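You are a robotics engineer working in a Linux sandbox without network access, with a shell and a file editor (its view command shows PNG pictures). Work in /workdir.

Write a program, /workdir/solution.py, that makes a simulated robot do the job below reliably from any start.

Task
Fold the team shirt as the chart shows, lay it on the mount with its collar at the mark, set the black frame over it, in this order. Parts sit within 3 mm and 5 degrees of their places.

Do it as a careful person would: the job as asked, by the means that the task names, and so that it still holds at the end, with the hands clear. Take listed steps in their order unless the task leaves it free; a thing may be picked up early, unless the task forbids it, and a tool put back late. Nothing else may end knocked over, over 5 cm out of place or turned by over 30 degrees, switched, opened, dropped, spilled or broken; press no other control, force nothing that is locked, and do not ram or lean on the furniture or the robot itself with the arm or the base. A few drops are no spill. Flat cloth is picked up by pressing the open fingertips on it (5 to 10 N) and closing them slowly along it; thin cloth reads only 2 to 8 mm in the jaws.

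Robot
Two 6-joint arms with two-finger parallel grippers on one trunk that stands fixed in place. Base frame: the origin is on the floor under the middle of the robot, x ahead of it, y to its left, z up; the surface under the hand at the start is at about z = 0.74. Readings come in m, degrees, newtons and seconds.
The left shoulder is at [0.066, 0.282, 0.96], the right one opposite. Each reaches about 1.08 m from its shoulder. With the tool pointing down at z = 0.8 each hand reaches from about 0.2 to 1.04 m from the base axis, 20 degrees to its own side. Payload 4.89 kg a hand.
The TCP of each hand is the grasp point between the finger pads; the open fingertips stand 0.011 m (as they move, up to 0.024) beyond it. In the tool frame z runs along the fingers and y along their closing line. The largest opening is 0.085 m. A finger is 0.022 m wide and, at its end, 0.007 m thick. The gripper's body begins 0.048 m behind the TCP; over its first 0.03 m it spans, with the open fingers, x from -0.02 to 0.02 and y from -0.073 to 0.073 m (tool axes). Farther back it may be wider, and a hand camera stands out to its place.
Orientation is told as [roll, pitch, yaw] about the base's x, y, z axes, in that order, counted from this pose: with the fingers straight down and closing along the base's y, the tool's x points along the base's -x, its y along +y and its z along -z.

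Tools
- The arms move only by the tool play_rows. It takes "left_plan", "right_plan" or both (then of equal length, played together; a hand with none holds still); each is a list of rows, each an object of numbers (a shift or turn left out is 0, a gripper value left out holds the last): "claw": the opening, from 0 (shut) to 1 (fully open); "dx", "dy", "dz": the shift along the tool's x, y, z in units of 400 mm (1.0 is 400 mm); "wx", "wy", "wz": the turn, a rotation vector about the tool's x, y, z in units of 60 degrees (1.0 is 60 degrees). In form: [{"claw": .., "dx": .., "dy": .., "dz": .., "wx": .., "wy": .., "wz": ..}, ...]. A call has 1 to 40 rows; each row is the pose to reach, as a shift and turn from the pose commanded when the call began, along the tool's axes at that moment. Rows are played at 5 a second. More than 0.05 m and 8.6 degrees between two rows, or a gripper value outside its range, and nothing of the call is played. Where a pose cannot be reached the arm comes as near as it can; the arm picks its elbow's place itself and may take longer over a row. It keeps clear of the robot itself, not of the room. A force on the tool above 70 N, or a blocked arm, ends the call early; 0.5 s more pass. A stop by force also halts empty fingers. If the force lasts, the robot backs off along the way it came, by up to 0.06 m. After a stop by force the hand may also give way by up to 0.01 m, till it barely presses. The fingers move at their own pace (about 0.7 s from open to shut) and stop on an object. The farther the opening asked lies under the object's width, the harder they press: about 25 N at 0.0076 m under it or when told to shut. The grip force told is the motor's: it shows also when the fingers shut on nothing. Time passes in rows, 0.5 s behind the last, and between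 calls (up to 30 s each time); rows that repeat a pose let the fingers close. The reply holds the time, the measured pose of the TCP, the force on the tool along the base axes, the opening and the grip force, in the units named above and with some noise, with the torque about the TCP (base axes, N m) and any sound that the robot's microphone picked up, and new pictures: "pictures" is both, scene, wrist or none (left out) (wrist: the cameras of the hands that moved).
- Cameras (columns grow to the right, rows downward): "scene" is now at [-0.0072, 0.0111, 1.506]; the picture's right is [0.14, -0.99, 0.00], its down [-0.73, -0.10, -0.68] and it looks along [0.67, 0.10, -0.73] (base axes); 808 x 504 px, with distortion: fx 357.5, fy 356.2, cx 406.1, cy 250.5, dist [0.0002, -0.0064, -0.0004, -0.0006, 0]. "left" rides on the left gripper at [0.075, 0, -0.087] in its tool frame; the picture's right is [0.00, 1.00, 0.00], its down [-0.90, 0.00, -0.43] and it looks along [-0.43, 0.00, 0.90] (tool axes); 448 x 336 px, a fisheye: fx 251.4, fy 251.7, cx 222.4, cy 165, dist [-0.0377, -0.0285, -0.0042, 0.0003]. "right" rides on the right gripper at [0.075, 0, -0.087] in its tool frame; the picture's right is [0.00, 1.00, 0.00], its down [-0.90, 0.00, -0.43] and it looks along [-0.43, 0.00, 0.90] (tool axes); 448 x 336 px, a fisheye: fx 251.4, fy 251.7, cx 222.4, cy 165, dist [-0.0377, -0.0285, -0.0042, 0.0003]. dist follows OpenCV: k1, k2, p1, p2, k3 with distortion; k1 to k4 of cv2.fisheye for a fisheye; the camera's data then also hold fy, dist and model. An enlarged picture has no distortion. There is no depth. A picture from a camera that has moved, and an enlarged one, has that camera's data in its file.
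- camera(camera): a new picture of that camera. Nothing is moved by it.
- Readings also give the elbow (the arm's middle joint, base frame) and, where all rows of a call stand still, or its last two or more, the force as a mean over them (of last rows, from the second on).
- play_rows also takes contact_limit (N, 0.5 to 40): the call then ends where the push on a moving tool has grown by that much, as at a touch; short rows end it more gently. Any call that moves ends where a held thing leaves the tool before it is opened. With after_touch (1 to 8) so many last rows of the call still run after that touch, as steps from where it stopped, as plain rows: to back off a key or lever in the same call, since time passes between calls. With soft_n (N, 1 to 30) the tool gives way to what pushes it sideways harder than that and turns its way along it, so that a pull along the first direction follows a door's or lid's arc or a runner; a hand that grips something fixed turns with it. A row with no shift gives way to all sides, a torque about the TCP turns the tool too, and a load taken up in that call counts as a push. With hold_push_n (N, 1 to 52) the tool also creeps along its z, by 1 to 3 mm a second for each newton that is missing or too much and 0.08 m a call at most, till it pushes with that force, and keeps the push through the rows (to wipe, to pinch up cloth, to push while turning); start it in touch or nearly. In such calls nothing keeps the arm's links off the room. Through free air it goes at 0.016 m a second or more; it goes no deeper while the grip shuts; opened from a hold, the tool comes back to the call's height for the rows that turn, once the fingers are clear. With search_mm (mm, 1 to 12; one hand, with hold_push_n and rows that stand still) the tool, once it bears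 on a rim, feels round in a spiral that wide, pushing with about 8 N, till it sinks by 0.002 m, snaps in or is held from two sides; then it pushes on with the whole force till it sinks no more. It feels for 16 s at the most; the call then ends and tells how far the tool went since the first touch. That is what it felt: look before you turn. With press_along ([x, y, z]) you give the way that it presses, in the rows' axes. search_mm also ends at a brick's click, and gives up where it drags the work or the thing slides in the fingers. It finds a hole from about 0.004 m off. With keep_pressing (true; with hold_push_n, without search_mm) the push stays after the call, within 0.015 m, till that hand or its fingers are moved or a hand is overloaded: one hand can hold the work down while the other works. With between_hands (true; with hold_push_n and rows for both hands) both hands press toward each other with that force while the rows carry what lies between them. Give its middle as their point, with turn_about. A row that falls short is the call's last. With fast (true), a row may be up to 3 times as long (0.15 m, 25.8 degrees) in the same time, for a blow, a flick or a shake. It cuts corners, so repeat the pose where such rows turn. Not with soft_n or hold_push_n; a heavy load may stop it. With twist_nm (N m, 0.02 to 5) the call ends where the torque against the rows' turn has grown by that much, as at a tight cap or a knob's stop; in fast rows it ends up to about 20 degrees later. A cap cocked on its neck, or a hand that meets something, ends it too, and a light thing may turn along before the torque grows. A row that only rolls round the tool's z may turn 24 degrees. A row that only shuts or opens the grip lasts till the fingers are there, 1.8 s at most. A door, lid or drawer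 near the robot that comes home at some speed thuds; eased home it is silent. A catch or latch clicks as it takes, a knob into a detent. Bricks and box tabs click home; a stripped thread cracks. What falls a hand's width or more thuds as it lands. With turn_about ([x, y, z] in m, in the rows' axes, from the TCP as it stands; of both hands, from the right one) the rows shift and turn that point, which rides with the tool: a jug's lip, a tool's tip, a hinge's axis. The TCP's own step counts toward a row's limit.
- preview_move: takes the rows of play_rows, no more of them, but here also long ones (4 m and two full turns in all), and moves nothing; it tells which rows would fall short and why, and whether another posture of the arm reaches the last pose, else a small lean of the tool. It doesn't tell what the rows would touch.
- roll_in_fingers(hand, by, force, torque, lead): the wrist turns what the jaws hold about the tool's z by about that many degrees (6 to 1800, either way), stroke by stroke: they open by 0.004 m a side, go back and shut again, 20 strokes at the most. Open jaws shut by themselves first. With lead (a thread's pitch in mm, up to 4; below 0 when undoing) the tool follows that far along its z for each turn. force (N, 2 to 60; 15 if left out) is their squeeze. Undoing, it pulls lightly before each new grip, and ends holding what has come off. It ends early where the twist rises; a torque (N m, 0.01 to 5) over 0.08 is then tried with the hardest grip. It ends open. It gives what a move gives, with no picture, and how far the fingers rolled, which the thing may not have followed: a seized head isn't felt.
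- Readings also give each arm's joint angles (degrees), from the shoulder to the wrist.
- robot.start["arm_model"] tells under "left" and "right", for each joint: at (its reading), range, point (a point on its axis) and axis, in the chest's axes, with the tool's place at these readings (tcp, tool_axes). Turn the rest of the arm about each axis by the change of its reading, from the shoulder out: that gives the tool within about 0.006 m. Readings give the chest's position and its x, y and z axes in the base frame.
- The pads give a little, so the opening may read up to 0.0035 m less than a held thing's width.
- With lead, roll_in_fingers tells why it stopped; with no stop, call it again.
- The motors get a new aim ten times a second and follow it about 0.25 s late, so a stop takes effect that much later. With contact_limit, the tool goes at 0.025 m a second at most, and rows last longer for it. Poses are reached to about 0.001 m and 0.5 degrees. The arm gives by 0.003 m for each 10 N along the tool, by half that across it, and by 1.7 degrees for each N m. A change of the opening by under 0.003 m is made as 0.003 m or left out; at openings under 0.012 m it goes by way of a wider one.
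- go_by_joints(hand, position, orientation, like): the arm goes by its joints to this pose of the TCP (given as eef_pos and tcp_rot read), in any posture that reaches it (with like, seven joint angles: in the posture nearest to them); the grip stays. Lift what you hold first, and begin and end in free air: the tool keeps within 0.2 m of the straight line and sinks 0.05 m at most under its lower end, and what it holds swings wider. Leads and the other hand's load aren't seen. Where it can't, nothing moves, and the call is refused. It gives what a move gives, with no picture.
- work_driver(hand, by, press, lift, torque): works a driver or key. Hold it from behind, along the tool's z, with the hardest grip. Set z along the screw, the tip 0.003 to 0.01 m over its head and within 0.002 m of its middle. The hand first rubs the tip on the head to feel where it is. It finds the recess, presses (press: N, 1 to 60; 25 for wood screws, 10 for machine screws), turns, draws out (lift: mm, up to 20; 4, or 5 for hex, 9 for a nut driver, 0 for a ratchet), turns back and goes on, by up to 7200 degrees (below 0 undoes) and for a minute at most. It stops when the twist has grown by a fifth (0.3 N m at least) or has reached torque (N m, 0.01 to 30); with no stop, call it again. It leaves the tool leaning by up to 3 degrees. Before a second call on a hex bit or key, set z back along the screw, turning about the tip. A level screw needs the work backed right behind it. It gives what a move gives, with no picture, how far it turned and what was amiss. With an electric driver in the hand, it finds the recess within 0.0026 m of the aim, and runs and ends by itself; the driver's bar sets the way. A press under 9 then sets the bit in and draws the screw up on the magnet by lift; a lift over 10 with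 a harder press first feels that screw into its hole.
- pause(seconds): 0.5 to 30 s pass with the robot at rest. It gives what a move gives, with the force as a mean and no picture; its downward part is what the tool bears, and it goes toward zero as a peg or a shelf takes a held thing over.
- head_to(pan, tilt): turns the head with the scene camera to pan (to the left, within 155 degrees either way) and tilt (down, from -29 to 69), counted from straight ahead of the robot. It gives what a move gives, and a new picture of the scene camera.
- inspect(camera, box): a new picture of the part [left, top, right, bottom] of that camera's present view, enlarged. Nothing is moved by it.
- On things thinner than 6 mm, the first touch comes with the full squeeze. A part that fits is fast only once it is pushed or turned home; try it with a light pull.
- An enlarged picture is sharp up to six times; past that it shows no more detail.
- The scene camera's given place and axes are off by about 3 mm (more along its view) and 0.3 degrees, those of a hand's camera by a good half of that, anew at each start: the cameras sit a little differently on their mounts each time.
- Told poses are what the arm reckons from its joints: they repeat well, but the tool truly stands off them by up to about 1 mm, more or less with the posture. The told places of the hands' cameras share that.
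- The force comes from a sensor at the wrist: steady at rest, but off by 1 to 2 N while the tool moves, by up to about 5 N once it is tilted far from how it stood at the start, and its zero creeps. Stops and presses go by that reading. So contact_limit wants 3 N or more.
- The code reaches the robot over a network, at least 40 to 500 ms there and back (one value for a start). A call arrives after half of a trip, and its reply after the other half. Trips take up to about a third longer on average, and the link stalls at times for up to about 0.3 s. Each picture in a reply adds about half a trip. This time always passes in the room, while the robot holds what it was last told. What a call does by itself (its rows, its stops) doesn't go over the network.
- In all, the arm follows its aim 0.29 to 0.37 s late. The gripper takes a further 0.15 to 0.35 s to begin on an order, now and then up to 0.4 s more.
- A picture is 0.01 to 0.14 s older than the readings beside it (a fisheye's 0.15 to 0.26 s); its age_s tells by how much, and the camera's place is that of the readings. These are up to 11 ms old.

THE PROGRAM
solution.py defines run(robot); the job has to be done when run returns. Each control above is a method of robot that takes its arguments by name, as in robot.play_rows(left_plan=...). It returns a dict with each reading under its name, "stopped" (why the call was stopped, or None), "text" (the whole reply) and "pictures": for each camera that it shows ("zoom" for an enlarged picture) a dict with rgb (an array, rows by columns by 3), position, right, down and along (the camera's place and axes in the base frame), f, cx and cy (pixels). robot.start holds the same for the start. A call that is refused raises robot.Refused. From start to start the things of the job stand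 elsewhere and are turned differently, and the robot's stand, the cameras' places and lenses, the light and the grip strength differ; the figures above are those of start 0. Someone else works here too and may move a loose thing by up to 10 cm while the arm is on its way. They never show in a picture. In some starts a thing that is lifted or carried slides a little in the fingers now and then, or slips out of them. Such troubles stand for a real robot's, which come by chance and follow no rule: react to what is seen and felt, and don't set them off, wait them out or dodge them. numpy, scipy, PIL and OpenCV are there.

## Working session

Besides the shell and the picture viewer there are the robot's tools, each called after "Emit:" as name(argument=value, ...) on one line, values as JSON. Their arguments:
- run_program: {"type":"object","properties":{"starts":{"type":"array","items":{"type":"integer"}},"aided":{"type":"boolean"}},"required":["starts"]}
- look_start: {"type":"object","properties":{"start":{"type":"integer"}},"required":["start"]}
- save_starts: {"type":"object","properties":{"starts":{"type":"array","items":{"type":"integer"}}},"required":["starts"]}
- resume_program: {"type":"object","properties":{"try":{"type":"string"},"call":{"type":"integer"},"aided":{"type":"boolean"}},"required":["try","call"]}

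Start 0 reads:
t: 0.0
left_eef_pos: [0.5541, 0.309, 1.0291]
left_tcp_rot: [0.0, 0.0, 0.0]
left_contact_force: [0.0, 0.0, 0.0]
left_torque: [0.0, 0.0, 0.0]
left_gripper_width: 0.0853
left_grasp_force: 0.0
left_joint angles: [-2.7, 1.8, 0.0, 105.1, 106.9, 90.0, -2.6]
left_elbow: [0.074, 0.4139, 1.3851]
right_eef_pos: [0.5738, -0.172, 0.9777]
right_tcp_rot: [0.0, 0.0, 0.0]
right_contact_force: [0.0, 0.0, 0.0]
right_torque: [0.0, 0.0, 0.0]
right_gripper_width: 0.0853
right_grasp_force: 0.0
right_joint angles: [12.2, 12.8, 0.0, 100.4, 113.3, 90.0, 12.2]
right_elbow: [0.1512, -0.3928, 1.3738]
chest position: [0.0001, 0.0, 0.9599]
chest axes: [[1.0, -0.0001, 0.0], [0.0001, 1.0, 0.0], [0.0, 0.0, 1.0]]
head pan, tilt: [8.1, 47.2]
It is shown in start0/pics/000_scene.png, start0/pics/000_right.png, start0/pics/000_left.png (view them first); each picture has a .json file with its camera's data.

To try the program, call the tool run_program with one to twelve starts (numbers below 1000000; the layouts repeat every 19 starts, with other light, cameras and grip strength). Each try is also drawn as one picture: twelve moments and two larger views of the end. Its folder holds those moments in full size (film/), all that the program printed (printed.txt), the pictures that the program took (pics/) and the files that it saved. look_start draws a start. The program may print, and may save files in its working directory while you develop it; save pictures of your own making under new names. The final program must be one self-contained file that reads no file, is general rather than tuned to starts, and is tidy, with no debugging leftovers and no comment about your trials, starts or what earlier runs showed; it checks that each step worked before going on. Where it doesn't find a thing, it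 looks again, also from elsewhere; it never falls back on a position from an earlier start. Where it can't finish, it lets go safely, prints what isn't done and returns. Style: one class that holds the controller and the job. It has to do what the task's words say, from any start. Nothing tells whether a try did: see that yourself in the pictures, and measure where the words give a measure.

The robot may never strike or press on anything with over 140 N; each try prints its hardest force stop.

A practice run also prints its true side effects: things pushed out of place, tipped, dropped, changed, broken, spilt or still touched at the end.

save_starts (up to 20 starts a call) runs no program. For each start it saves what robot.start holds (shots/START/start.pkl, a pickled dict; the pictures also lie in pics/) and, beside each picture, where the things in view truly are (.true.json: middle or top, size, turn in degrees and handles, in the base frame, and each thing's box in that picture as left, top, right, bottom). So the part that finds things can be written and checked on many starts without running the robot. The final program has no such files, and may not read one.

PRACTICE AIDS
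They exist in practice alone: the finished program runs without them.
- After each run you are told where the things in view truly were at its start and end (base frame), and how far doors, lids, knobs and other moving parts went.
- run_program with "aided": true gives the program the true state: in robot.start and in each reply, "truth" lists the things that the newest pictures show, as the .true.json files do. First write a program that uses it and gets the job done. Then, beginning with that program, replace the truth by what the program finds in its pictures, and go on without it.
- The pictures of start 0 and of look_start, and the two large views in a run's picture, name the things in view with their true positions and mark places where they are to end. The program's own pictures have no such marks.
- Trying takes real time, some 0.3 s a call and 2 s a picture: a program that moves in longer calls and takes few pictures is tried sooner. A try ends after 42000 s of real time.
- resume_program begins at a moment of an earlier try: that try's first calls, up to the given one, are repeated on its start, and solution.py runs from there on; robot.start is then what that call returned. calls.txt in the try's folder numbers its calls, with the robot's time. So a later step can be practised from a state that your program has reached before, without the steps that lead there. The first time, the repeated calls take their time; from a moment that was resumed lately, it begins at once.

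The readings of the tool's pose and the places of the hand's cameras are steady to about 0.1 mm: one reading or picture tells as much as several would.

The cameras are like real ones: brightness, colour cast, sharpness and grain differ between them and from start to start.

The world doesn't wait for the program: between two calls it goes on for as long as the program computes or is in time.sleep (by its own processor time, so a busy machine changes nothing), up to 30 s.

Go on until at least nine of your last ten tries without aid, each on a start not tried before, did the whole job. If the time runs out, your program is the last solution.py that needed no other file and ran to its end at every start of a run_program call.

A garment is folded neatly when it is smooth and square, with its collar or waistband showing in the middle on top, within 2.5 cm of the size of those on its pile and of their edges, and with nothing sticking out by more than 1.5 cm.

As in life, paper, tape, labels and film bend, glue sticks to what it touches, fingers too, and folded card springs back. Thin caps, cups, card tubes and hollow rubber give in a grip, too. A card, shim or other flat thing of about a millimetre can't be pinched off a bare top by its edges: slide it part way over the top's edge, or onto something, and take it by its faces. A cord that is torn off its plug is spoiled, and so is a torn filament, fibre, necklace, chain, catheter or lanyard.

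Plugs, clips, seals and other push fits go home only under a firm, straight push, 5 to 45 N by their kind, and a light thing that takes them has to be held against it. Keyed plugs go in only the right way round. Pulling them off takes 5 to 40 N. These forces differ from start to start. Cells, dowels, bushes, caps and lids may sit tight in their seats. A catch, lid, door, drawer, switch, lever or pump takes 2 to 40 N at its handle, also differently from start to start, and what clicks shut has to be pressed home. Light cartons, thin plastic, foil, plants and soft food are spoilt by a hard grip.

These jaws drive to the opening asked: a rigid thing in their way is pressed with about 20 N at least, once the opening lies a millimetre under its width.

```bash
cd /workdir; ls -laR . | head -50; for f in start0/pics/*.json; do echo $f; cat $f; echo; done; nproc; free -g; python3 -c "import cv2, scipy, numpy; print(cv2.__version__, scipy.__version__, numpy.__version__)"; pip list 2>/dev/null
```

```text
.:
total 16
drwxr-xr-x  4 agent agent 4096 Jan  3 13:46 .
drwxr-xr-x 22 root  root  4096 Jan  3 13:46 ..
drwxr-xr-x  2 agent agent 4096 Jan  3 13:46 pics
drwxr-xr-x  3 agent agent 4096 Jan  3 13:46 start0

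./pics:
total 8
drwxr-xr-x 2 agent agent 4096 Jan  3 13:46 .
drwxr-xr-x 4 agent agent 4096 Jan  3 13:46 ..

./start0:
total 12
drwxr-xr-x 3 agent agent 4096 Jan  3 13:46 .
drwxr-xr-x 4 agent agent 4096 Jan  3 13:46 ..
drwxr-xr-x 2 agent agent 4096 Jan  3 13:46 pics

./start0/pics:
total 940
drwxr-xr-x 2 agent agent   4096 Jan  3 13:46 .
drwxr-xr-x 3 agent agent   4096 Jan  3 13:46 ..
-rw-r--r-- 1 agent agent    271 Jan  1  1970 000_left.json
-rw-r--r-- 1 agent agent 211769 Jan  1  1970 000_left.png
-rw-r--r-- 1 agent agent    270 Jan  1  1970 000_right.json
-rw-r--r-- 1 agent agent 238716 Jan  1  1970 000_right.png
-rw-r--r-- 1 agent agent    277 Jan  1  1970 000_scene.json
-rw-r--r-- 1 agent agent 487353 Jan  1  1970 000_scene.png
start0/pics/000_left.json
{"position": [0.479, 0.3104, 1.1157], "right": [-0.0023, 1.0, 0.0005], "down": [0.9027, 0.0019, 0.4304], "along": [0.4304, 0.0015, -0.9027], "f": 251.4, "cx": 222.4, "cy": 165.0, "fy": 251.7, "dist": [-0.0377, -0.0285, -0.0042, 0.0003], "model": "fisheye", "age_s": 0.23}
start0/pics/000_right.json
{"position": [0.4995, -0.1717, 1.0638], "right": [-0.0011, 1.0, 0.001], "down": [0.9024, 0.0005, 0.431], "along": [0.431, 0.0014, -0.9024], "f": 251.4, "cx": 222.4, "cy": 165.0, "fy": 251.7, "dist": [-0.0377, -0.0285, -0.0042, 0.0003], "model": "fisheye", "age_s": 0.24}
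start0/pics/000_scene.json
{"position": [-0.0072, 0.0111, 1.506], "right": [0.1405, -0.9901, 0.0], "down": [-0.7262, -0.1031, -0.6797], "along": [0.673, 0.0955, -0.7335], "f": 357.5, "cx": 406.1, "cy": 250.5, "fy": 356.2, "dist": [0.0002, -0.0064, -0.0004, -0.0006, 0], "model": "radial", "age_s": 0.043}
2
               total        used        free      shared  buff/cache   available
Mem:               3           0           3           0           0           3
Swap:              0           0           0
4.12.0 1.16.1 2.3.5
```

View /workdir/start0/pics/000_scene.png

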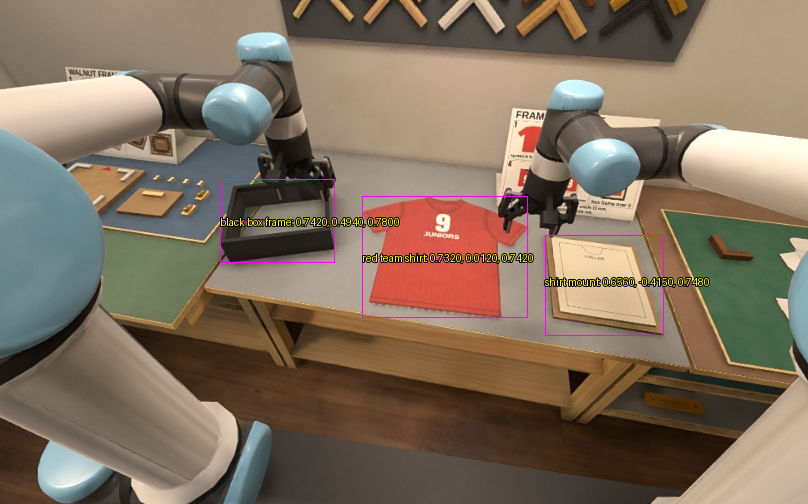

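View /workdir/start0/pics/000_left.png

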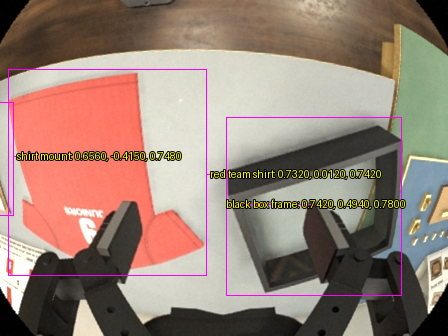

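View /workdir/start0/pics/000_right.png

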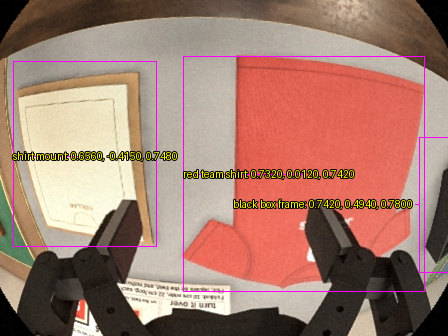

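Emit:
save_starts(starts=[0,1,2,3,4,5,6,7,8,9,10,11,12,13,14,15,16,17,18])

```text
shots/0: start.pkl, pics/000_scene.true.json, pics/000_right.true.json, pics/000_left.true.json
shots/1: start.pkl, pics/000_scene.true.json, pics/000_right.true.json, pics/000_left.true.json
shots/2: start.pkl, pics/000_scene.true.json, pics/000_right.true.json, pics/000_left.true.json
shots/3: start.pkl, pics/000_scene.true.json, pics/000_right.true.json, pics/000_left.true.json
shots/4: start.pkl, pics/000_scene.true.json, pics/000_right.true.json, pics/000_left.true.json
shots/5: start.pkl, pics/000_scene.true.json, pics/000_right.true.json, pics/000_left.true.json
shots/6: start.pkl, pics/000_scene.true.json, pics/000_right.true.json, pics/000_left.true.json
shots/7: start.pkl, pics/000_scene.true.json, pics/000_right.true.json, pics/000_left.true.json
shots/8: start.pkl, pics/000_scene.true.json, pics/000_right.true.json, pics/000_left.true.json
shots/9: start.pkl, pics/000_scene.true.json, pics/000_right.true.json, pics/000_left.true.json
shots/10: start.pkl, pics/000_scene.true.json, pics/000_right.true.json, pics/000_left.true.json
shots/11: start.pkl, pics/000_scene.true.json, pics/000_right.true.json, pics/000_left.true.json
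shots/12: start.pkl, pics/000_scene.true.json, pics/000_right.true.json, pics/000_left.true.json
shots/13: start.pkl, pics/000_scene.true.json, pics/000_right.true.json, pics/000_left.true.json
shots/14: start.pkl, pics/000_scene.true.json, pics/000_right.true.json, pics/000_left.true.json
shots/15: start.pkl, pics/000_scene.true.json, pics/000_right.true.json, pics/000_left.true.json
shots/16: start.pkl, pics/000_scene.true.json, pics/000_right.true.json, pics/000_left.true.json
shots/17: start.pkl, pics/000_scene.true.json, pics/000_right.true.json, pics/000_left.true.json
shots/18: start.pkl, pics/000_scene.true.json, pics/000_right.true.json, pics/000_left.true.json
```

Emit:
look_start(start=1)

```text
t: 0.0
left_eef_pos: [0.6768, 0.1595, 0.9849]
left_tcp_rot: [0.1, 0.0, 0.1]
left_contact_force: [0.0, 0.0, 0.0]
left_torque: [0.0, 0.0, 0.0]
left_gripper_width: 0.0851
left_grasp_force: 0.0
left_joint angles: [11.4, 25.3, 0.0, 82.1, 107.4, 90.1, 11.5]
left_elbow: [0.2369, 0.377, 1.3441]
right_eef_pos: [0.5867, -0.2521, 0.9925]
right_tcp_rot: [0.0, 0.0, 0.0]
right_contact_force: [0.0, 0.0, 0.0]
right_torque: [0.0, 0.0, 0.0]
right_gripper_width: 0.0851
right_grasp_force: 0.1
right_joint angles: [3.6, 9.7, 0.0, 101.9, 111.6, 90.0, 3.7]
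right_elbow: [0.131, -0.4079, 1.3789]
chest position: [0.0001, 0.0001, 0.9601]
chest axes: [[1.0, 0.0, 0.0], [0.0, 1.0, 0.0], [0.0, 0.0, 1.0]]
head pan, tilt: [2.5, 45.5]
pictures: runs/002_start1/pics/000_scene.png, runs/002_start1/pics/000_right.png, runs/002_start1/pics/000_left.png
```

```bash
cd /workdir; cat shots/0/pics/000_scene.true.json; echo; ls shots/0/pics; python3 -c "
import pickle
s=pickle.load(open('shots/0/start.pkl','rb'))
for k,v in s.items():
    if k=='pictures':
        for c,p in v.items(): print(c,{a:(b if a!='rgb' else b.shape) for a,b in p.items()})
    else: print(k,repr(v))
"
python3 -c "
import json
for i in range(19):
    t=json.load(open(f'shots/{i}/pics/000_scene.true.json'))
    print(i,t)
"
```

```text
{"time_s": 0.0, "things": [{"name": "red team shirt", "centre": [0.732, 0.012, 0.742], "corners": [[0.847, -0.24, 0.743], [0.845, 0.265, 0.743], [0.499, 0.178, 0.742], [0.5, -0.155, 0.742]], "top_z": 0.748, "own_corners": [[0.499, 0.178, 0.742], [0.5, -0.155, 0.742], [0.847, -0.24, 0.743], [0.845, 0.265, 0.743]], "lies_open": 1.0, "neck": [0.934, 0.013, 0.742], "box": [362, 196, 527, 317]}, {"name": "black box frame", "centre": [0.742, 0.494, 0.78], "size": [0.252, 0.292, 0.08], "yaw": -162.0, "tilt": 0, "foot_top_z": [0.74, 0.82], "box": [220, 179, 334, 262]}, {"name": "shirt mount", "centre": [0.656, -0.415, 0.748], "size": [0.252, 0.292, 0.016], "yaw": -93.0, "tilt": 0, "foot_top_z": [0.74, 0.756], "box": [545, 235, 663, 335]}]}
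000_left.json
000_left.png
000_left.true.json
000_right.json
000_right.png
000_right.true.json
000_scene.json
000_scene.png
000_scene.true.json
stopped None
text 't: 0.0\nleft_eef_pos: [0.5541, 0.309, 1.0291]\nleft_tcp_rot: [0.0, 0.0, 0.0]\nleft_contact_force: [0.0, 0.0, 0.0]\nleft_torque: [0.0, 0.0, 0.0]\nleft_gripper_width: 0.0853\nleft_grasp_force: 0.0\nleft_joint angles: [-2.7, 1.8, 0.0, 105.1, 106.9, 90.0, -2.6]\nleft_elbow: [0.074, 0.4139, 1.3851]\nright_eef_pos: [0.5738, -0.172, 0.9777]\nright_tcp_rot: [0.0, 0.0, 0.0]\nright_contact_force: [0.0, 0.0, 0.0]\nright_torque: [0.0, 0.0, 0.0]\nright_gripper_width: 0.0853\nright_grasp_force: 0.0\nright_joint angles: [12.2, 12.8, 0.0, 100.4, 113.3, 90.0, 12.2]\nright_elbow: [0.1512, -0.3928, 1.3738]\nchest position: [0.0001, 0.0, 0.9599]\nchest axes: [[1.0, -0.0001, 0.0], [0.0001, 1.0, 0.0], [0.0, 0.0, 1.0]]\nhead pan, tilt: [8.1, 47.2]'
t 0.0
left_eef_pos [0.5541, 0.309, 1.0291]
left_tcp_rot [0.0, 0.0, 0.0]
left_contact_force [0.0, 0.0, 0.0]
left_torque [0.0, 0.0, 0.0]
left_gripper_width 0.0853
left_grasp_force 0.0
left_joint angles [-2.7, 1.8, 0.0, 105.1, 106.9, 90.0, -2.6]
left_elbow [0.074, 0.4139, 1.3851]
right_eef_pos [0.5738, -0.172, 0.9777]
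right_tcp_rot [0.0, 0.0, 0.0]
right_contact_force [0.0, 0.0, 0.0]
right_torque [0.0, 0.0, 0.0]
right_gripper_width 0.0853
right_grasp_force 0.0
right_joint angles [12.2, 12.8, 0.0, 100.4, 113.3, 90.0, 12.2]
right_elbow [0.1512, -0.3928, 1.3738]
chest position [0.0001, 0.0, 0.9599]
chest axes [[1.0, -0.0001, 0.0], [0.0001, 1.0, 0.0], [0.0, 0.0, 1.0]]
head pan, tilt [8.1, 47.2]
scene {'position': array([-0.0072,  0.0111,  1.506 ]), 'right': array([ 0.1405, -0.9901,  0.    ]), 'down': array([-0.7262, -0.1031, -0.6797]), 'along': array([ 0.673 ,  0.0955, -0.7335]), 'f': 357.5, 'cx': 406.1, 'cy': 250.5, 'fy': 356.2, 'dist': array([ 0.0002, -0.0064, -0.0004, -0.0006,  0.    ]), 'model': 'radial', 'age_s': 0.043, 'rgb': (504, 808, 3)}
right {'position': array([ 0.4995, -0.1717,  1.0638]), 'right': array([-0.0011,  1.    ,  0.001 ]), 'down': array([9.024e-01, 5.000e-04, 4.310e-01]), 'along': array([ 0.431 ,  0.0014, -0.9024]), 'f': 251.4, 'cx': 222.4, 'cy': 165.0, 'fy': 251.7, 'dist': array([-0.0377, -0.0285, -0.0042,  0.0003]), 'model': 'fisheye', 'age_s': 0.24, 'rgb': (336, 448, 3)}
left {'position': array([0.479 , 0.3104, 1.1157]), 'right': array([-2.3e-03,  1.0e+00,  5.0e-04]), 'down': array([0.9027, 0.0019, 0.4304]), 'along': array([ 0.4304,  0.0015, -0.9027]), 'f': 251.4, 'cx': 222.4, 'cy': 165.0, 'fy': 251.7, 'dist': array([-0.0377, -0.0285, -0.0042,  0.0003]), 'model': 'fisheye', 'age_s': 0.23, 'rgb': (336, 448, 3)}
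arm_model {'left': {'at': [-2.7, 1.79, 0.0, 105.07, 106.86, 89.99, -2.65], 'range': [[-170.0, 170.0], [-95.0, 112.0], [0.0, 0.0], [2.0, 164.0], [-66.0, 273.0], [-170.0, 170.0], [-175.0, 175.0]], 'point': [[0.06, 0.42, 0.0], [0.0665, 0.2822, 0.0], [0.0665, 0.2822, 0.0], [0.0736, 0.4136, 0.4248], [0.4484, 0.4313, 0.3111], [0.4543, 0.3044, 0.3111], [0.5542, 0.3091, 0.2111]], 'axis': [[0.0, 0.0, -1.0], [-0.0471, 0.9989, 0.0], [0.0, 0.0, 0.0], [-0.0471, 0.9989, 0.0], [0.0471, -0.9989, 0.0], [0.9989, 0.0471, 0.0], [0.0, 0.0002, 1.0]], 'slides': [False, False, False, False, False, False, False], 'tcp': [0.5542, 0.3091, 0.0691], 'tool_axes': [[-1.0, -0.0009, 0.0], [-0.0009, 1.0, -0.0002], [0.0, -0.0002, -1.0]]}, 'right': {'at': [12.2, 12.84, 0.0, 100.39, 113.25, 89.98, 12.21], 'range': [[-170.0, 170.0], [-95.0, 112.0], [0.0, 0.0], [2.0, 164.0], [-66.0, 273.0], [-170.0, 170.0], [-175.0, 175.0]], 'point': [[0.06, -0.42, 0.0], [0.0308, -0.2851, 0.0], [0.0308, -0.2851, 0.0], [0.1508, -0.3932, 0.4144], [0.5029, -0.3171, 0.2597], [0.4761, -0.193, 0.2597], [0.5739, -0.1718, 0.1598]], 'axis': [[0.0, 0.0, 1.0], [-0.2113, 0.9774, 0.0], [0.0, 0.0, 0.0], [-0.2113, 0.9774, 0.0], [0.2113, -0.9774, 0.0], [-0.9774, -0.2113, -0.0003], [0.0003, 0.0004, -1.0]], 'slides': [False, False, False, False, False, False, False], 'tcp': [0.5739, -0.1717, 0.0177], 'tool_axes': [[-1.0, 0.0002, -0.0003], [0.0002, 1.0, 0.0004], [0.0003, 0.0004, -1.0]]}}
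0 {'time_s': 0.0, 'things': [{'name': 'red team shirt', 'centre': [0.732, 0.012, 0.742], 'corners': [[0.847, -0.24, 0.743], [0.845, 0.265, 0.743], [0.499, 0.178, 0.742], [0.5, -0.155, 0.742]], 'top_z': 0.748, 'own_corners': [[0.499, 0.178, 0.742], [0.5, -0.155, 0.742], [0.847, -0.24, 0.743], [0.845, 0.265, 0.743]], 'lies_open': 1.0, 'neck': [0.934, 0.013, 0.742], 'box': [362, 196, 527, 317]}, {'name': 'black box frame', 'centre': [0.742, 0.494, 0.78], 'size': [0.252, 0.292, 0.08], 'yaw': -162.0, 'tilt': 0, 'foot_top_z': [0.74, 0.82], 'box': [220, 179, 334, 262]}, {'name': 'shirt mount', 'centre': [0.656, -0.415, 0.748], 'size': [0.252, 0.292, 0.016], 'yaw': -93.0, 'tilt': 0, 'foot_top_z': [0.74, 0.756], 'box': [545, 235, 663, 335]}]}
1 {'time_s': 0.0, 'things': [{'name': 'red team shirt', 'centre': [0.781, -0.074, 0.742], 'corners': [[0.885, -0.331, 0.743], [0.907, 0.173, 0.743], [0.557, 0.103, 0.742], [0.542, -0.23, 0.742]], 'top_z': 0.748, 'own_corners': [[0.557, 0.103, 0.742], [0.542, -0.23, 0.742], [0.885, -0.331, 0.743], [0.907, 0.173, 0.743]], 'lies_open': 1.0, 'neck': [0.983, -0.083, 0.742], 'box': [363, 201, 522, 310]}, {'name': 'black box frame', 'centre': [0.775, 0.411, 0.78], 'size': [0.252, 0.292, 0.08], 'yaw': -169.0, 'tilt': 0, 'foot_top_z': [0.74, 0.82], 'box': [219, 194, 333, 279]}, {'name': 'shirt mount', 'centre': [0.686, -0.497, 0.748], 'size': [0.252, 0.292, 0.016], 'yaw': -95.0, 'tilt': 0, 'foot_top_z': [0.74, 0.756], 'box': [540, 232, 656, 320]}]}
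2 {'time_s': 0.0, 'things': [{'name': 'red team shirt', 'centre': [0.766, -0.05, 0.742], 'corners': [[0.895, -0.296, 0.743], [0.867, 0.208, 0.743], [0.526, 0.104, 0.742], [0.544, -0.229, 0.742]], 'top_z': 0.748, 'own_corners': [[0.526, 0.104, 0.742], [0.544, -0.229, 0.742], [0.895, -0.296, 0.743], [0.867, 0.208, 0.743]], 'lies_open': 1.0, 'neck': [0.969, -0.039, 0.742], 'box': [348, 199, 498, 300]}, {'name': 'black box frame', 'centre': [0.699, 0.374, 0.78], 'size': [0.252, 0.292, 0.08], 'yaw': 94.0, 'tilt': 0, 'foot_top_z': [0.74, 0.82], 'box': [226, 203, 336, 293]}, {'name': 'shirt mount', 'centre': [0.713, -0.481, 0.748], 'size': [0.252, 0.292, 0.016], 'yaw': -90.0, 'tilt': 0, 'foot_top_z': [0.74, 0.756], 'box': [515, 221, 625, 294]}, {'name': 'shirt chart', 'centre': [1.04, -0.422, 0.873], 'size': [0.42, 0.193, 0.265], 'yaw': -90.0, 'tilt': 0, 'foot_top_z': [0.74, 1.005], 'box': [465, 116, 599, 209]}]}
3 {'time_s': 0.0, 'things': [{'name': 'red team shirt', 'centre': [0.712, 0.017, 0.742], 'corners': [[0.824, -0.236, 0.743], [0.829, 0.268, 0.743], [0.481, 0.186, 0.742], [0.478, -0.147, 0.742]], 'top_z': 0.748, 'own_corners': [[0.481, 0.186, 0.742], [0.478, -0.147, 0.742], [0.824, -0.236, 0.743], [0.829, 0.268, 0.743]], 'lies_open': 1.0, 'neck': [0.914, 0.015, 0.742], 'box': [347, 191, 501, 302]}, {'name': 'black box frame', 'centre': [0.698, 0.44, 0.78], 'size': [0.252, 0.292, 0.08], 'yaw': 83.0, 'tilt': 0, 'foot_top_z': [0.74, 0.82], 'box': [219, 180, 341, 273]}, {'name': 'shirt mount', 'centre': [0.631, -0.409, 0.748], 'size': [0.252, 0.292, 0.016], 'yaw': -94.0, 'tilt': 0, 'foot_top_z': [0.74, 0.756], 'box': [517, 224, 623, 311]}]}
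4 {'time_s': 0.0, 'things': [{'name': 'red team shirt', 'centre': [0.753, 0.114, 0.742], 'corners': [[0.909, -0.116, 0.743], [0.824, 0.382, 0.743], [0.497, 0.239, 0.742], [0.553, -0.089, 0.742]], 'top_z': 0.748, 'own_corners': [[0.497, 0.239, 0.742], [0.553, -0.089, 0.742], [0.909, -0.116, 0.743], [0.824, 0.382, 0.743]], 'lies_open': 1.0, 'neck': [0.953, 0.148, 0.742], 'box': [391, 244, 543, 358]}, {'name': 'black box frame', 'centre': [0.629, 0.537, 0.78], 'size': [0.252, 0.292, 0.08], 'yaw': -80.0, 'tilt': 0, 'foot_top_z': [0.74, 0.82], 'box': [270, 231, 376, 321]}, {'name': 'shirt mount', 'centre': [0.749, -0.32, 0.748], 'size': [0.252, 0.292, 0.016], 'yaw': -83.0, 'tilt': 0, 'foot_top_z': [0.74, 0.756], 'box': [559, 282, 681, 382]}]}
5 {'time_s': 0.0, 'things': [{'name': 'red team shirt', 'centre': [0.763, 0.083, 0.742], 'corners': [[0.896, -0.161, 0.743], [0.86, 0.343, 0.743], [0.52, 0.233, 0.742], [0.544, -0.1, 0.742]], 'top_z': 0.748, 'own_corners': [[0.52, 0.233, 0.742], [0.544, -0.1, 0.742], [0.896, -0.161, 0.743], [0.86, 0.343, 0.743]], 'lies_open': 1.0, 'neck': [0.966, 0.097, 0.742], 'box': [368, 175, 559, 314]}, {'name': 'black box frame', 'centre': [0.736, 0.557, 0.78], 'size': [0.252, 0.292, 0.08], 'yaw': -51.0, 'tilt': 0, 'foot_top_z': [0.74, 0.82], 'box': [218, 142, 345, 256]}, {'name': 'shirt mount', 'centre': [0.717, -0.348, 0.748], 'size': [0.252, 0.292, 0.016], 'yaw': -89.0, 'tilt': 0, 'foot_top_z': [0.74, 0.756], 'box': [579, 224, 711, 343]}]}
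6 {'time_s': 0.0, 'things': [{'name': 'red team shirt', 'centre': [0.722, 0.048, 0.742], 'corners': [[0.86, -0.193, 0.743], [0.812, 0.31, 0.743], [0.475, 0.191, 0.742], [0.507, -0.14, 0.742]], 'top_z': 0.748, 'own_corners': [[0.475, 0.191, 0.742], [0.507, -0.14, 0.742], [0.86, -0.193, 0.743], [0.812, 0.31, 0.743]], 'lies_open': 1.0, 'neck': [0.924, 0.067, 0.742], 'box': [342, 181, 536, 320]}, {'name': 'black box frame', 'centre': [0.717, 0.512, 0.78], 'size': [0.252, 0.292, 0.08], 'yaw': 3.0, 'tilt': 0, 'foot_top_z': [0.74, 0.82], 'box': [173, 160, 327, 258]}, {'name': 'shirt mount', 'centre': [0.686, -0.385, 0.748], 'size': [0.252, 0.292, 0.016], 'yaw': -88.0, 'tilt': 0, 'foot_top_z': [0.74, 0.756], 'box': [557, 221, 697, 330]}]}
7 {'time_s': 0.0, 'things': [{'name': 'red team shirt', 'centre': [0.725, 0.11, 0.742], 'corners': [[0.881, -0.119, 0.743], [0.796, 0.379, 0.743], [0.469, 0.236, 0.742], [0.525, -0.093, 0.742]], 'top_z': 0.748, 'own_corners': [[0.469, 0.236, 0.742], [0.525, -0.093, 0.742], [0.881, -0.119, 0.743], [0.796, 0.379, 0.743]], 'lies_open': 1.0, 'neck': [0.925, 0.145, 0.742], 'box': [384, 194, 552, 319]}, {'name': 'black box frame', 'centre': [0.605, 0.569, 0.78], 'size': [0.252, 0.292, 0.08], 'yaw': -118.0, 'tilt': 0, 'foot_top_z': [0.74, 0.82], 'box': [229, 174, 369, 285]}, {'name': 'shirt mount', 'centre': [0.722, -0.323, 0.748], 'size': [0.252, 0.292, 0.016], 'yaw': -83.0, 'tilt': 0, 'foot_top_z': [0.74, 0.756], 'box': [570, 236, 694, 342]}]}
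8 {'time_s': 0.0, 'things': [{'name': 'red team shirt', 'centre': [0.752, 0.13, 0.742], 'corners': [[0.903, -0.103, 0.743], [0.828, 0.396, 0.743], [0.499, 0.26, 0.742], [0.548, -0.069, 0.742]], 'top_z': 0.748, 'own_corners': [[0.499, 0.26, 0.742], [0.548, -0.069, 0.742], [0.903, -0.103, 0.743], [0.828, 0.396, 0.743]], 'lies_open': 1.0, 'neck': [0.953, 0.16, 0.742], 'box': [332, 166, 522, 298]}, {'name': 'black box frame', 'centre': [0.721, 0.566, 0.78], 'size': [0.252, 0.292, 0.08], 'yaw': 95.0, 'tilt': 0, 'foot_top_z': [0.74, 0.82], 'box': [178, 144, 322, 250]}, {'name': 'shirt mount', 'centre': [0.74, -0.304, 0.748], 'size': [0.252, 0.292, 0.016], 'yaw': -84.0, 'tilt': 0, 'foot_top_z': [0.74, 0.756], 'box': [541, 204, 673, 306]}]}
9 {'time_s': 0.0, 'things': [{'name': 'red team shirt', 'centre': [0.755, 0.017, 0.742], 'corners': [[0.868, -0.236, 0.743], [0.872, 0.269, 0.743], [0.525, 0.186, 0.742], [0.522, -0.147, 0.742]], 'top_z': 0.748, 'own_corners': [[0.525, 0.186, 0.742], [0.522, -0.147, 0.742], [0.868, -0.236, 0.743], [0.872, 0.269, 0.743]], 'lies_open': 1.0, 'neck': [0.958, 0.016, 0.742], 'box': [375, 175, 567, 318]}, {'name': 'black box frame', 'centre': [0.72, 0.491, 0.78], 'size': [0.252, 0.292, 0.08], 'yaw': 34.0, 'tilt': 0, 'foot_top_z': [0.74, 0.82], 'box': [209, 152, 350, 267]}, {'name': 'shirt mount', 'centre': [0.675, -0.409, 0.748], 'size': [0.252, 0.292, 0.016], 'yaw': -93.0, 'tilt': 0, 'foot_top_z': [0.74, 0.756], 'box': [588, 226, 723, 349]}, {'name': 'shirt chart', 'centre': [1.035, -0.359, 0.873], 'size': [0.42, 0.193, 0.265], 'yaw': -91.0, 'tilt': 0, 'foot_top_z': [0.74, 1.005], 'box': [530, 76, 726, 214]}]}
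10 {'time_s': 0.0, 'things': [{'name': 'red team shirt', 'centre': [0.701, 0.08, 0.742], 'corners': [[0.845, -0.157, 0.743], [0.783, 0.344, 0.743], [0.45, 0.216, 0.742], [0.491, -0.114, 0.742]], 'top_z': 0.748, 'own_corners': [[0.45, 0.216, 0.742], [0.491, -0.114, 0.742], [0.845, -0.157, 0.743], [0.783, 0.344, 0.743]], 'lies_open': 1.0, 'neck': [0.902, 0.104, 0.742], 'box': [338, 192, 496, 304]}, {'name': 'black box frame', 'centre': [0.649, 0.493, 0.78], 'size': [0.252, 0.292, 0.08], 'yaw': -89.0, 'tilt': 0, 'foot_top_z': [0.74, 0.82], 'box': [208, 184, 333, 279]}, {'name': 'shirt mount', 'centre': [0.726, -0.349, 0.748], 'size': [0.252, 0.292, 0.016], 'yaw': -83.0, 'tilt': 0, 'foot_top_z': [0.74, 0.756], 'box': [509, 212, 620, 289]}]}
11 {'time_s': 0.0, 'things': [{'name': 'red team shirt', 'centre': [0.834, -0.197, 0.742], 'corners': [[0.937, -0.455, 0.743], [0.96, 0.05, 0.743], [0.61, -0.02, 0.742], [0.595, -0.353, 0.742]], 'top_z': 0.748, 'own_corners': [[0.61, -0.02, 0.742], [0.595, -0.353, 0.742], [0.937, -0.455, 0.743], [0.96, 0.05, 0.743]], 'lies_open': 1.0, 'neck': [1.037, -0.207, 0.742], 'box': [350, 189, 528, 307]}, {'name': 'black box frame', 'centre': [0.825, 0.264, 0.78], 'size': [0.252, 0.292, 0.08], 'yaw': 164.0, 'tilt': 0, 'foot_top_z': [0.74, 0.82], 'box': [182, 192, 338, 295]}]}
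12 {'time_s': 0.0, 'things': [{'name': 'red team shirt', 'centre': [0.823, -0.032, 0.742], 'corners': [[0.965, -0.269, 0.743], [0.908, 0.232, 0.743], [0.573, 0.108, 0.742], [0.611, -0.223, 0.742]], 'top_z': 0.748, 'own_corners': [[0.573, 0.108, 0.742], [0.611, -0.223, 0.742], [0.965, -0.269, 0.743], [0.908, 0.232, 0.743]], 'lies_open': 1.0, 'neck': [1.024, -0.009, 0.742], 'box': [363, 179, 548, 299]}, {'name': 'black box frame', 'centre': [0.821, 0.475, 0.78], 'size': [0.252, 0.292, 0.08], 'yaw': -50.0, 'tilt': 0, 'foot_top_z': [0.74, 0.82], 'box': [204, 151, 339, 265]}, {'name': 'shirt mount', 'centre': [0.808, -0.428, 0.748], 'size': [0.252, 0.292, 0.016], 'yaw': -87.0, 'tilt': 0, 'foot_top_z': [0.74, 0.756], 'box': [554, 206, 687, 295]}]}
13 {'time_s': 0.0, 'things': [{'name': 'red team shirt', 'centre': [0.692, -0.099, 0.742], 'corners': [[0.828, -0.341, 0.743], [0.784, 0.162, 0.743], [0.446, 0.047, 0.742], [0.475, -0.285, 0.742]], 'top_z': 0.748, 'own_corners': [[0.446, 0.047, 0.742], [0.475, -0.285, 0.742], [0.828, -0.341, 0.743], [0.784, 0.162, 0.743]], 'lies_open': 1.0, 'neck': [0.894, -0.082, 0.742], 'box': [359, 184, 544, 317]}, {'name': 'black box frame', 'centre': [0.656, 0.374, 0.78], 'size': [0.252, 0.292, 0.08], 'yaw': 154.0, 'tilt': 0, 'foot_top_z': [0.74, 0.82], 'box': [184, 175, 348, 301]}, {'name': 'shirt mount', 'centre': [0.652, -0.531, 0.748], 'size': [0.252, 0.292, 0.016], 'yaw': -88.0, 'tilt': 0, 'foot_top_z': [0.74, 0.756], 'box': [564, 213, 708, 303]}]}
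14 {'time_s': 0.0, 'things': [{'name': 'red team shirt', 'centre': [0.776, 0.06, 0.742], 'corners': [[0.93, -0.17, 0.743], [0.848, 0.328, 0.743], [0.52, 0.187, 0.742], [0.574, -0.141, 0.742]], 'top_z': 0.748, 'own_corners': [[0.52, 0.187, 0.742], [0.574, -0.141, 0.742], [0.93, -0.17, 0.743], [0.848, 0.328, 0.743]], 'lies_open': 1.0, 'neck': [0.976, 0.093, 0.742], 'box': [366, 177, 542, 297]}, {'name': 'black box frame', 'centre': [0.722, 0.523, 0.78], 'size': [0.252, 0.292, 0.08], 'yaw': 163.0, 'tilt': 0, 'foot_top_z': [0.74, 0.82], 'box': [209, 156, 357, 264]}, {'name': 'shirt mount', 'centre': [0.769, -0.373, 0.748], 'size': [0.252, 0.292, 0.016], 'yaw': -84.0, 'tilt': 0, 'foot_top_z': [0.74, 0.756], 'box': [561, 212, 691, 302]}]}
15 {'time_s': 0.0, 'things': [{'name': 'red team shirt', 'centre': [0.83, 0.134, 0.742], 'corners': [[0.986, -0.096, 0.743], [0.9, 0.402, 0.743], [0.573, 0.259, 0.742], [0.63, -0.07, 0.742]], 'top_z': 0.748, 'own_corners': [[0.573, 0.259, 0.742], [0.63, -0.07, 0.742], [0.986, -0.096, 0.743], [0.9, 0.402, 0.743]], 'lies_open': 1.0, 'neck': [1.03, 0.168, 0.742], 'box': [369, 176, 532, 287]}, {'name': 'black box frame', 'centre': [0.694, 0.605, 0.78], 'size': [0.252, 0.292, 0.08], 'yaw': -160.0, 'tilt': 0, 'foot_top_z': [0.74, 0.82], 'box': [213, 174, 335, 254]}]}
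16 {'time_s': 0.0, 'things': [{'name': 'red team shirt', 'centre': [0.746, -0.004, 0.742], 'corners': [[0.866, -0.255, 0.743], [0.856, 0.25, 0.743], [0.512, 0.158, 0.742], [0.518, -0.175, 0.742]], 'top_z': 0.748, 'own_corners': [[0.512, 0.158, 0.742], [0.518, -0.175, 0.742], [0.866, -0.255, 0.743], [0.856, 0.25, 0.743]], 'lies_open': 1.0, 'neck': [0.949, -0.001, 0.742], 'box': [376, 192, 557, 325]}, {'name': 'black box frame', 'centre': [0.723, 0.458, 0.78], 'size': [0.252, 0.292, 0.08], 'yaw': 29.0, 'tilt': 0, 'foot_top_z': [0.74, 0.82], 'box': [231, 175, 358, 275]}, {'name': 'shirt mount', 'centre': [0.678, -0.433, 0.748], 'size': [0.252, 0.292, 0.016], 'yaw': -92.0, 'tilt': 0, 'foot_top_z': [0.74, 0.756], 'box': [576, 236, 709, 348]}, {'name': 'shirt chart', 'centre': [1.026, -0.397, 0.873], 'size': [0.42, 0.193, 0.265], 'yaw': -91.0, 'tilt': 0, 'foot_top_z': [0.74, 1.005], 'box': [528, 99, 715, 226]}]}
17 {'time_s': 0.0, 'things': [{'name': 'red team shirt', 'centre': [0.718, -0.051, 0.742], 'corners': [[0.818, -0.309, 0.743], [0.846, 0.195, 0.743], [0.496, 0.128, 0.742], [0.478, -0.204, 0.742]], 'top_z': 0.75, 'own_corners': [[0.496, 0.128, 0.742], [0.478, -0.204, 0.742], [0.818, -0.309, 0.743], [0.846, 0.195, 0.743]], 'lies_open': 1.0, 'neck': [0.92, -0.062, 0.742], 'box': [384, 179, 552, 307]}, {'name': 'black box frame', 'centre': [0.773, 0.47, 0.78], 'size': [0.252, 0.292, 0.08], 'yaw': 101.0, 'tilt': 0, 'foot_top_z': [0.74, 0.82], 'box': [234, 148, 341, 232]}, {'name': 'shirt mount', 'centre': [0.655, -0.44, 0.748], 'size': [0.252, 0.292, 0.016], 'yaw': -96.0, 'tilt': 0, 'foot_top_z': [0.74, 0.756], 'box': [556, 215, 667, 319]}]}
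18 {'time_s': 0.0, 'things': [{'name': 'red team shirt', 'centre': [0.748, -0.091, 0.742], 'corners': [[0.868, -0.34, 0.743], [0.856, 0.164, 0.743], [0.512, 0.071, 0.742], [0.52, -0.262, 0.742]], 'top_z': 0.748, 'own_corners': [[0.512, 0.071, 0.742], [0.52, -0.262, 0.742], [0.868, -0.34, 0.743], [0.856, 0.164, 0.743]], 'lies_open': 1.0, 'neck': [0.95, -0.086, 0.742], 'box': [372, 178, 563, 312]}, {'name': 'black box frame', 'centre': [0.662, 0.394, 0.78], 'size': [0.252, 0.292, 0.08], 'yaw': -14.0, 'tilt': 0, 'foot_top_z': [0.74, 0.82], 'box': [177, 180, 347, 302]}, {'name': 'shirt mount', 'centre': [0.741, -0.499, 0.748], 'size': [0.252, 0.292, 0.016], 'yaw': -88.0, 'tilt': 0, 'foot_top_z': [0.74, 0.756], 'box': [570, 201, 711, 293]}]}
```

View /workdir/runs/002_start1/pics/000_scene.png

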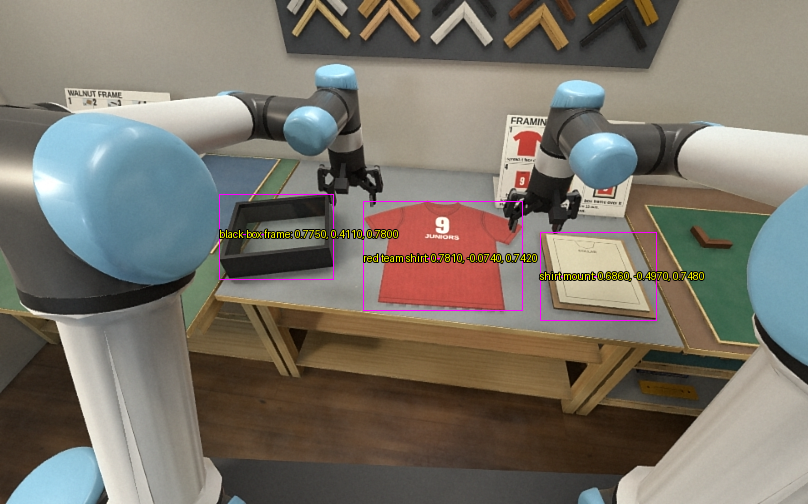

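```bash
cd /workdir; cat > solution.py <<'EOF'
import numpy as np, pickle
from scipy.spatial.transform import Rotation as Rot
R0=np.diag([-1.,1,-1])
def run(robot):
    s=robot.start
    r=robot.go_by_joints(hand='right',position=[0.35,-0.6,1.1],orientation=[0,0,0]); print(r['text'])
    r=robot.go_by_joints(hand='left',position=[0.35,0.6,1.1],orientation=[0,0,0]); print(r['text'])
    r=robot.head_to(pan=-20,tilt=32); print(r['text'])
    p=r['pictures']['scene']
    def proj(X):
        d=np.array(X)-p['position']; z=d@p['along']
        return p['cx']+p['f']*(d@p['right'])/z, p['cy']+p['f']*(d@p['down'])/z
    u,v=proj([1.02,-0.38,0.87])
    r=robot.inspect(camera='scene',box=[int(u-95),int(v-62),int(u+95),int(v+62)]); print(r['text']); print({k:v for k,v in r['pictures']['zoom'].items() if k!='rgb'}, r['pictures']['zoom']['rgb'].shape)
    r=robot.inspect(camera='scene',box=[int(u-90),int(v-55),int(u+5),int(v+5)])
    r=robot.inspect(camera='scene',box=[int(u-5),int(v-55),int(u+90),int(v+5)])
    r=robot.inspect(camera='scene',box=[int(u-90),int(v-5),int(u+5),int(v+55)])
    r=robot.inspect(camera='scene',box=[int(u-5),int(v-5),int(u+90),int(v+55)])
    u,v=proj([0.656,-0.415,0.75])
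    r=robot.inspect(camera='scene',box=[int(u-95),int(v-62),int(u+95),int(v+62)])
    r=robot.head_to(pan=0,tilt=46); p=r['pictures']['scene']
    u,v=proj([0.72,0.01,0.75])
    r=robot.inspect(camera='scene',box=[int(u-110),int(v-70),int(u+110),int(v+70)])
    r=robot.head_to(pan=33,tilt=40); p=r['pictures']['scene']
    u,v=proj([0.742,0.494,0.78])
    r=robot.inspect(camera='scene',box=[int(u-95),int(v-62),int(u+95),int(v+62)])
    print(r.keys())
EOF
```

```text
(no output)
```

Emit:
run_program(starts=[0], aided=true)

```text
start 0: the program ran to its end; ended at 12 s after 13 calls; force stops 0; side effects: none; picture: runs/003_start0/film.png
truly, at the start (base frame, m): red team shirt middle [0.732, 0.012, 0.742], its own corners (two of the hem, then the upper outer ends) [[0.499, 0.178, 0.742], [0.5, -0.155, 0.742], [0.847, -0.24, 0.743], [0.845, 0.265, 0.743]], the middle of its top edge [0.934, 0.013, 0.742], 100% lying open; black box frame middle [0.742, 0.494, 0.78], turned -162.0 degrees; shirt mount middle [0.656, -0.415, 0.748], turned -93.0 degrees
truly, at the end (base frame, m): red team shirt middle [0.732, 0.012, 0.742], its own corners (two of the hem, then the upper outer ends) [[0.499, 0.178, 0.742], [0.5, -0.155, 0.742], [0.847, -0.24, 0.743], [0.845, 0.265, 0.743]], the middle of its top edge [0.934, 0.013, 0.742], 100% lying open; black box frame middle [0.742, 0.494, 0.78], turned -162.0 degrees
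_contact_force: [0.2, -0.1, 0.1]
left_torque: [0.02, 0.03, 0.0]
left_gripper_width: 0.0853
left_grasp_force: 0.1
left_joint angles: [-2.7, 1.8, 0.0, 105.0, 106.9, 90.0, -2.6]
left_elbow: [0.074, 0.4139, 1.3851]
right_eef_pos: [0.3498, -0.6005, 1.1]
right_tcp_rot: [0.0, -0.2, 0.0]
right_contact_force: [-0.1, 0.0, -0.3]
right_torque: [0.0, 0.02, 0.03]
right_gripper_width: 0.0853
right_grasp_force: 0.0
right_joint angles: [-55.1, -24.8, 0.0, 115.4, 90.6, 89.8, -55.1]
right_elbow: [-0.0361, -0.2702, 1.3458]
chest position: [0.0001, 0.0, 0.9599]
chest axes: [[1.0, -0.0001, 0.0], [0.0001, 1.0, 0.0], [0.0, 0.0, 1.0]]
head pan, tilt: [8.1, 47.2]
t: 4.5
left_eef_pos: [0.3502, 0.6003, 1.0999]
left_tcp_rot: [-0.1, -0.1, 0.1]
left_contact_force: [-0.2, 0.4, 0.0]
left_torque: [-0.05, -0.02, 0.01]
left_gripper_width: 0.0853
left_grasp_force: 0.1
left_joint angles: [-55.1, -24.8, 0.0, 115.3, 90.6, 89.8, -55.0]
left_elbow: [-0.0359, 0.27, 1.3459]
right_eef_pos: [0.3503, -0.6002, 1.1]
right_tcp_rot: [0.0, 0.0, 0.0]
right_contact_force: [0.0, 0.3, -0.1]
right_torque: [-0.06, 0.02, 0.02]
right_gripper_width: 0.0853
right_grasp_force: 0.1
right_joint angles: [-54.9, -24.7, 0.0, 115.3, 90.6, 90.0, -54.9]
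right_elbow: [-0.0361, -0.2702, 1.3458]
chest position: [0.0001, 0.0, 0.9599]
chest axes: [[1.0, 0.0001, 0.0], [-0.0001, 1.0, 0.0], [0.0, 0.0, 1.0]]
head pan, tilt: [8.1, 47.2]
t: 6.1
left_eef_pos: [0.3503, 0.6002, 1.1]
left_tcp_rot: [0.0, 0.0, 0.0]
left_contact_force: [0.2, 0.2, 0.1]
left_torque: [-0.03, 0.02, 0.0]
left_gripper_width: 0.0853
left_grasp_force: 0.0
left_joint angles: [-55.0, -24.7, 0.0, 115.3, 90.6, 90.0, -54.9]
left_elbow: [-0.0359, 0.27, 1.3459]
right_eef_pos: [0.3501, -0.6004, 1.1]
right_tcp_rot: [0.0, 0.0, 0.0]
right_contact_force: [0.1, 0.2, -0.1]
right_torque: [-0.05, 0.03, 0.01]
right_gripper_width: 0.0853
right_grasp_force: 0.0
right_joint angles: [-55.0, -24.7, 0.0, 115.3, 90.6, 90.0, -55.0]
right_elbow: [-0.0361, -0.2702, 1.3458]
chest position: [0.0001, 0.0, 0.9599]
chest axes: [[1.0, 0.0, 0.0], [0.0, 1.0, 0.0], [0.0, 0.0, 1.0]]
head pan, tilt: [-20.1, 32.1]
4.07 times; it has an f, cx and cy of its own
{'position': array([-0.0018, -0.0308,  1.5285]), 'right': array([-0.3431, -0.9393,  0.    ]), 'down': array([-0.4986,  0.1821, -0.8475]), 'along': array([ 0.796 , -0.2907, -0.5309]), 'f': 1454.8, 'cx': 432.6, 'cy': 271.6, 'age_s': 0.034} (507, 808, 3)
dict_keys(['stopped', 'text', '4.07 times; it has an f, cx and cy of its own', 'truth', 'pictures'])
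```

```bash
cd /workdir; ls runs/003_start0 runs/003_start0/pics; cat runs/003_start0/calls.txt
```

```text
runs/003_start0:
calls.txt
film
film.png
pics
printed.txt
solution.py

runs/003_start0/pics:
000_left.json
000_left.png
000_right.json
000_right.png
000_scene.json
000_scene.png
003_scene.json
003_scene.png
004_zoom.json
004_zoom.png
005_zoom.json
005_zoom.png
006_zoom.json
006_zoom.png
007_zoom.json
007_zoom.png
008_zoom.json
008_zoom.png
009_zoom.json
009_zoom.png
010_scene.json
010_scene.png
011_zoom.json
011_zoom.png
012_scene.json
012_scene.png
013_zoom.json
013_zoom.png
1 2.3 s go_by_joints
2 4.5 s go_by_joints
3 6.1 s head_to
4 6.4 s inspect
5 6.6 s inspect
6 7.1 s inspect
7 7.4 s inspect
8 7.7 s inspect
9 7.9 s inspect
10 9.4 s head_to
11 9.7 s inspect
12 11.4 s head_to
13 11.7 s inspect
```

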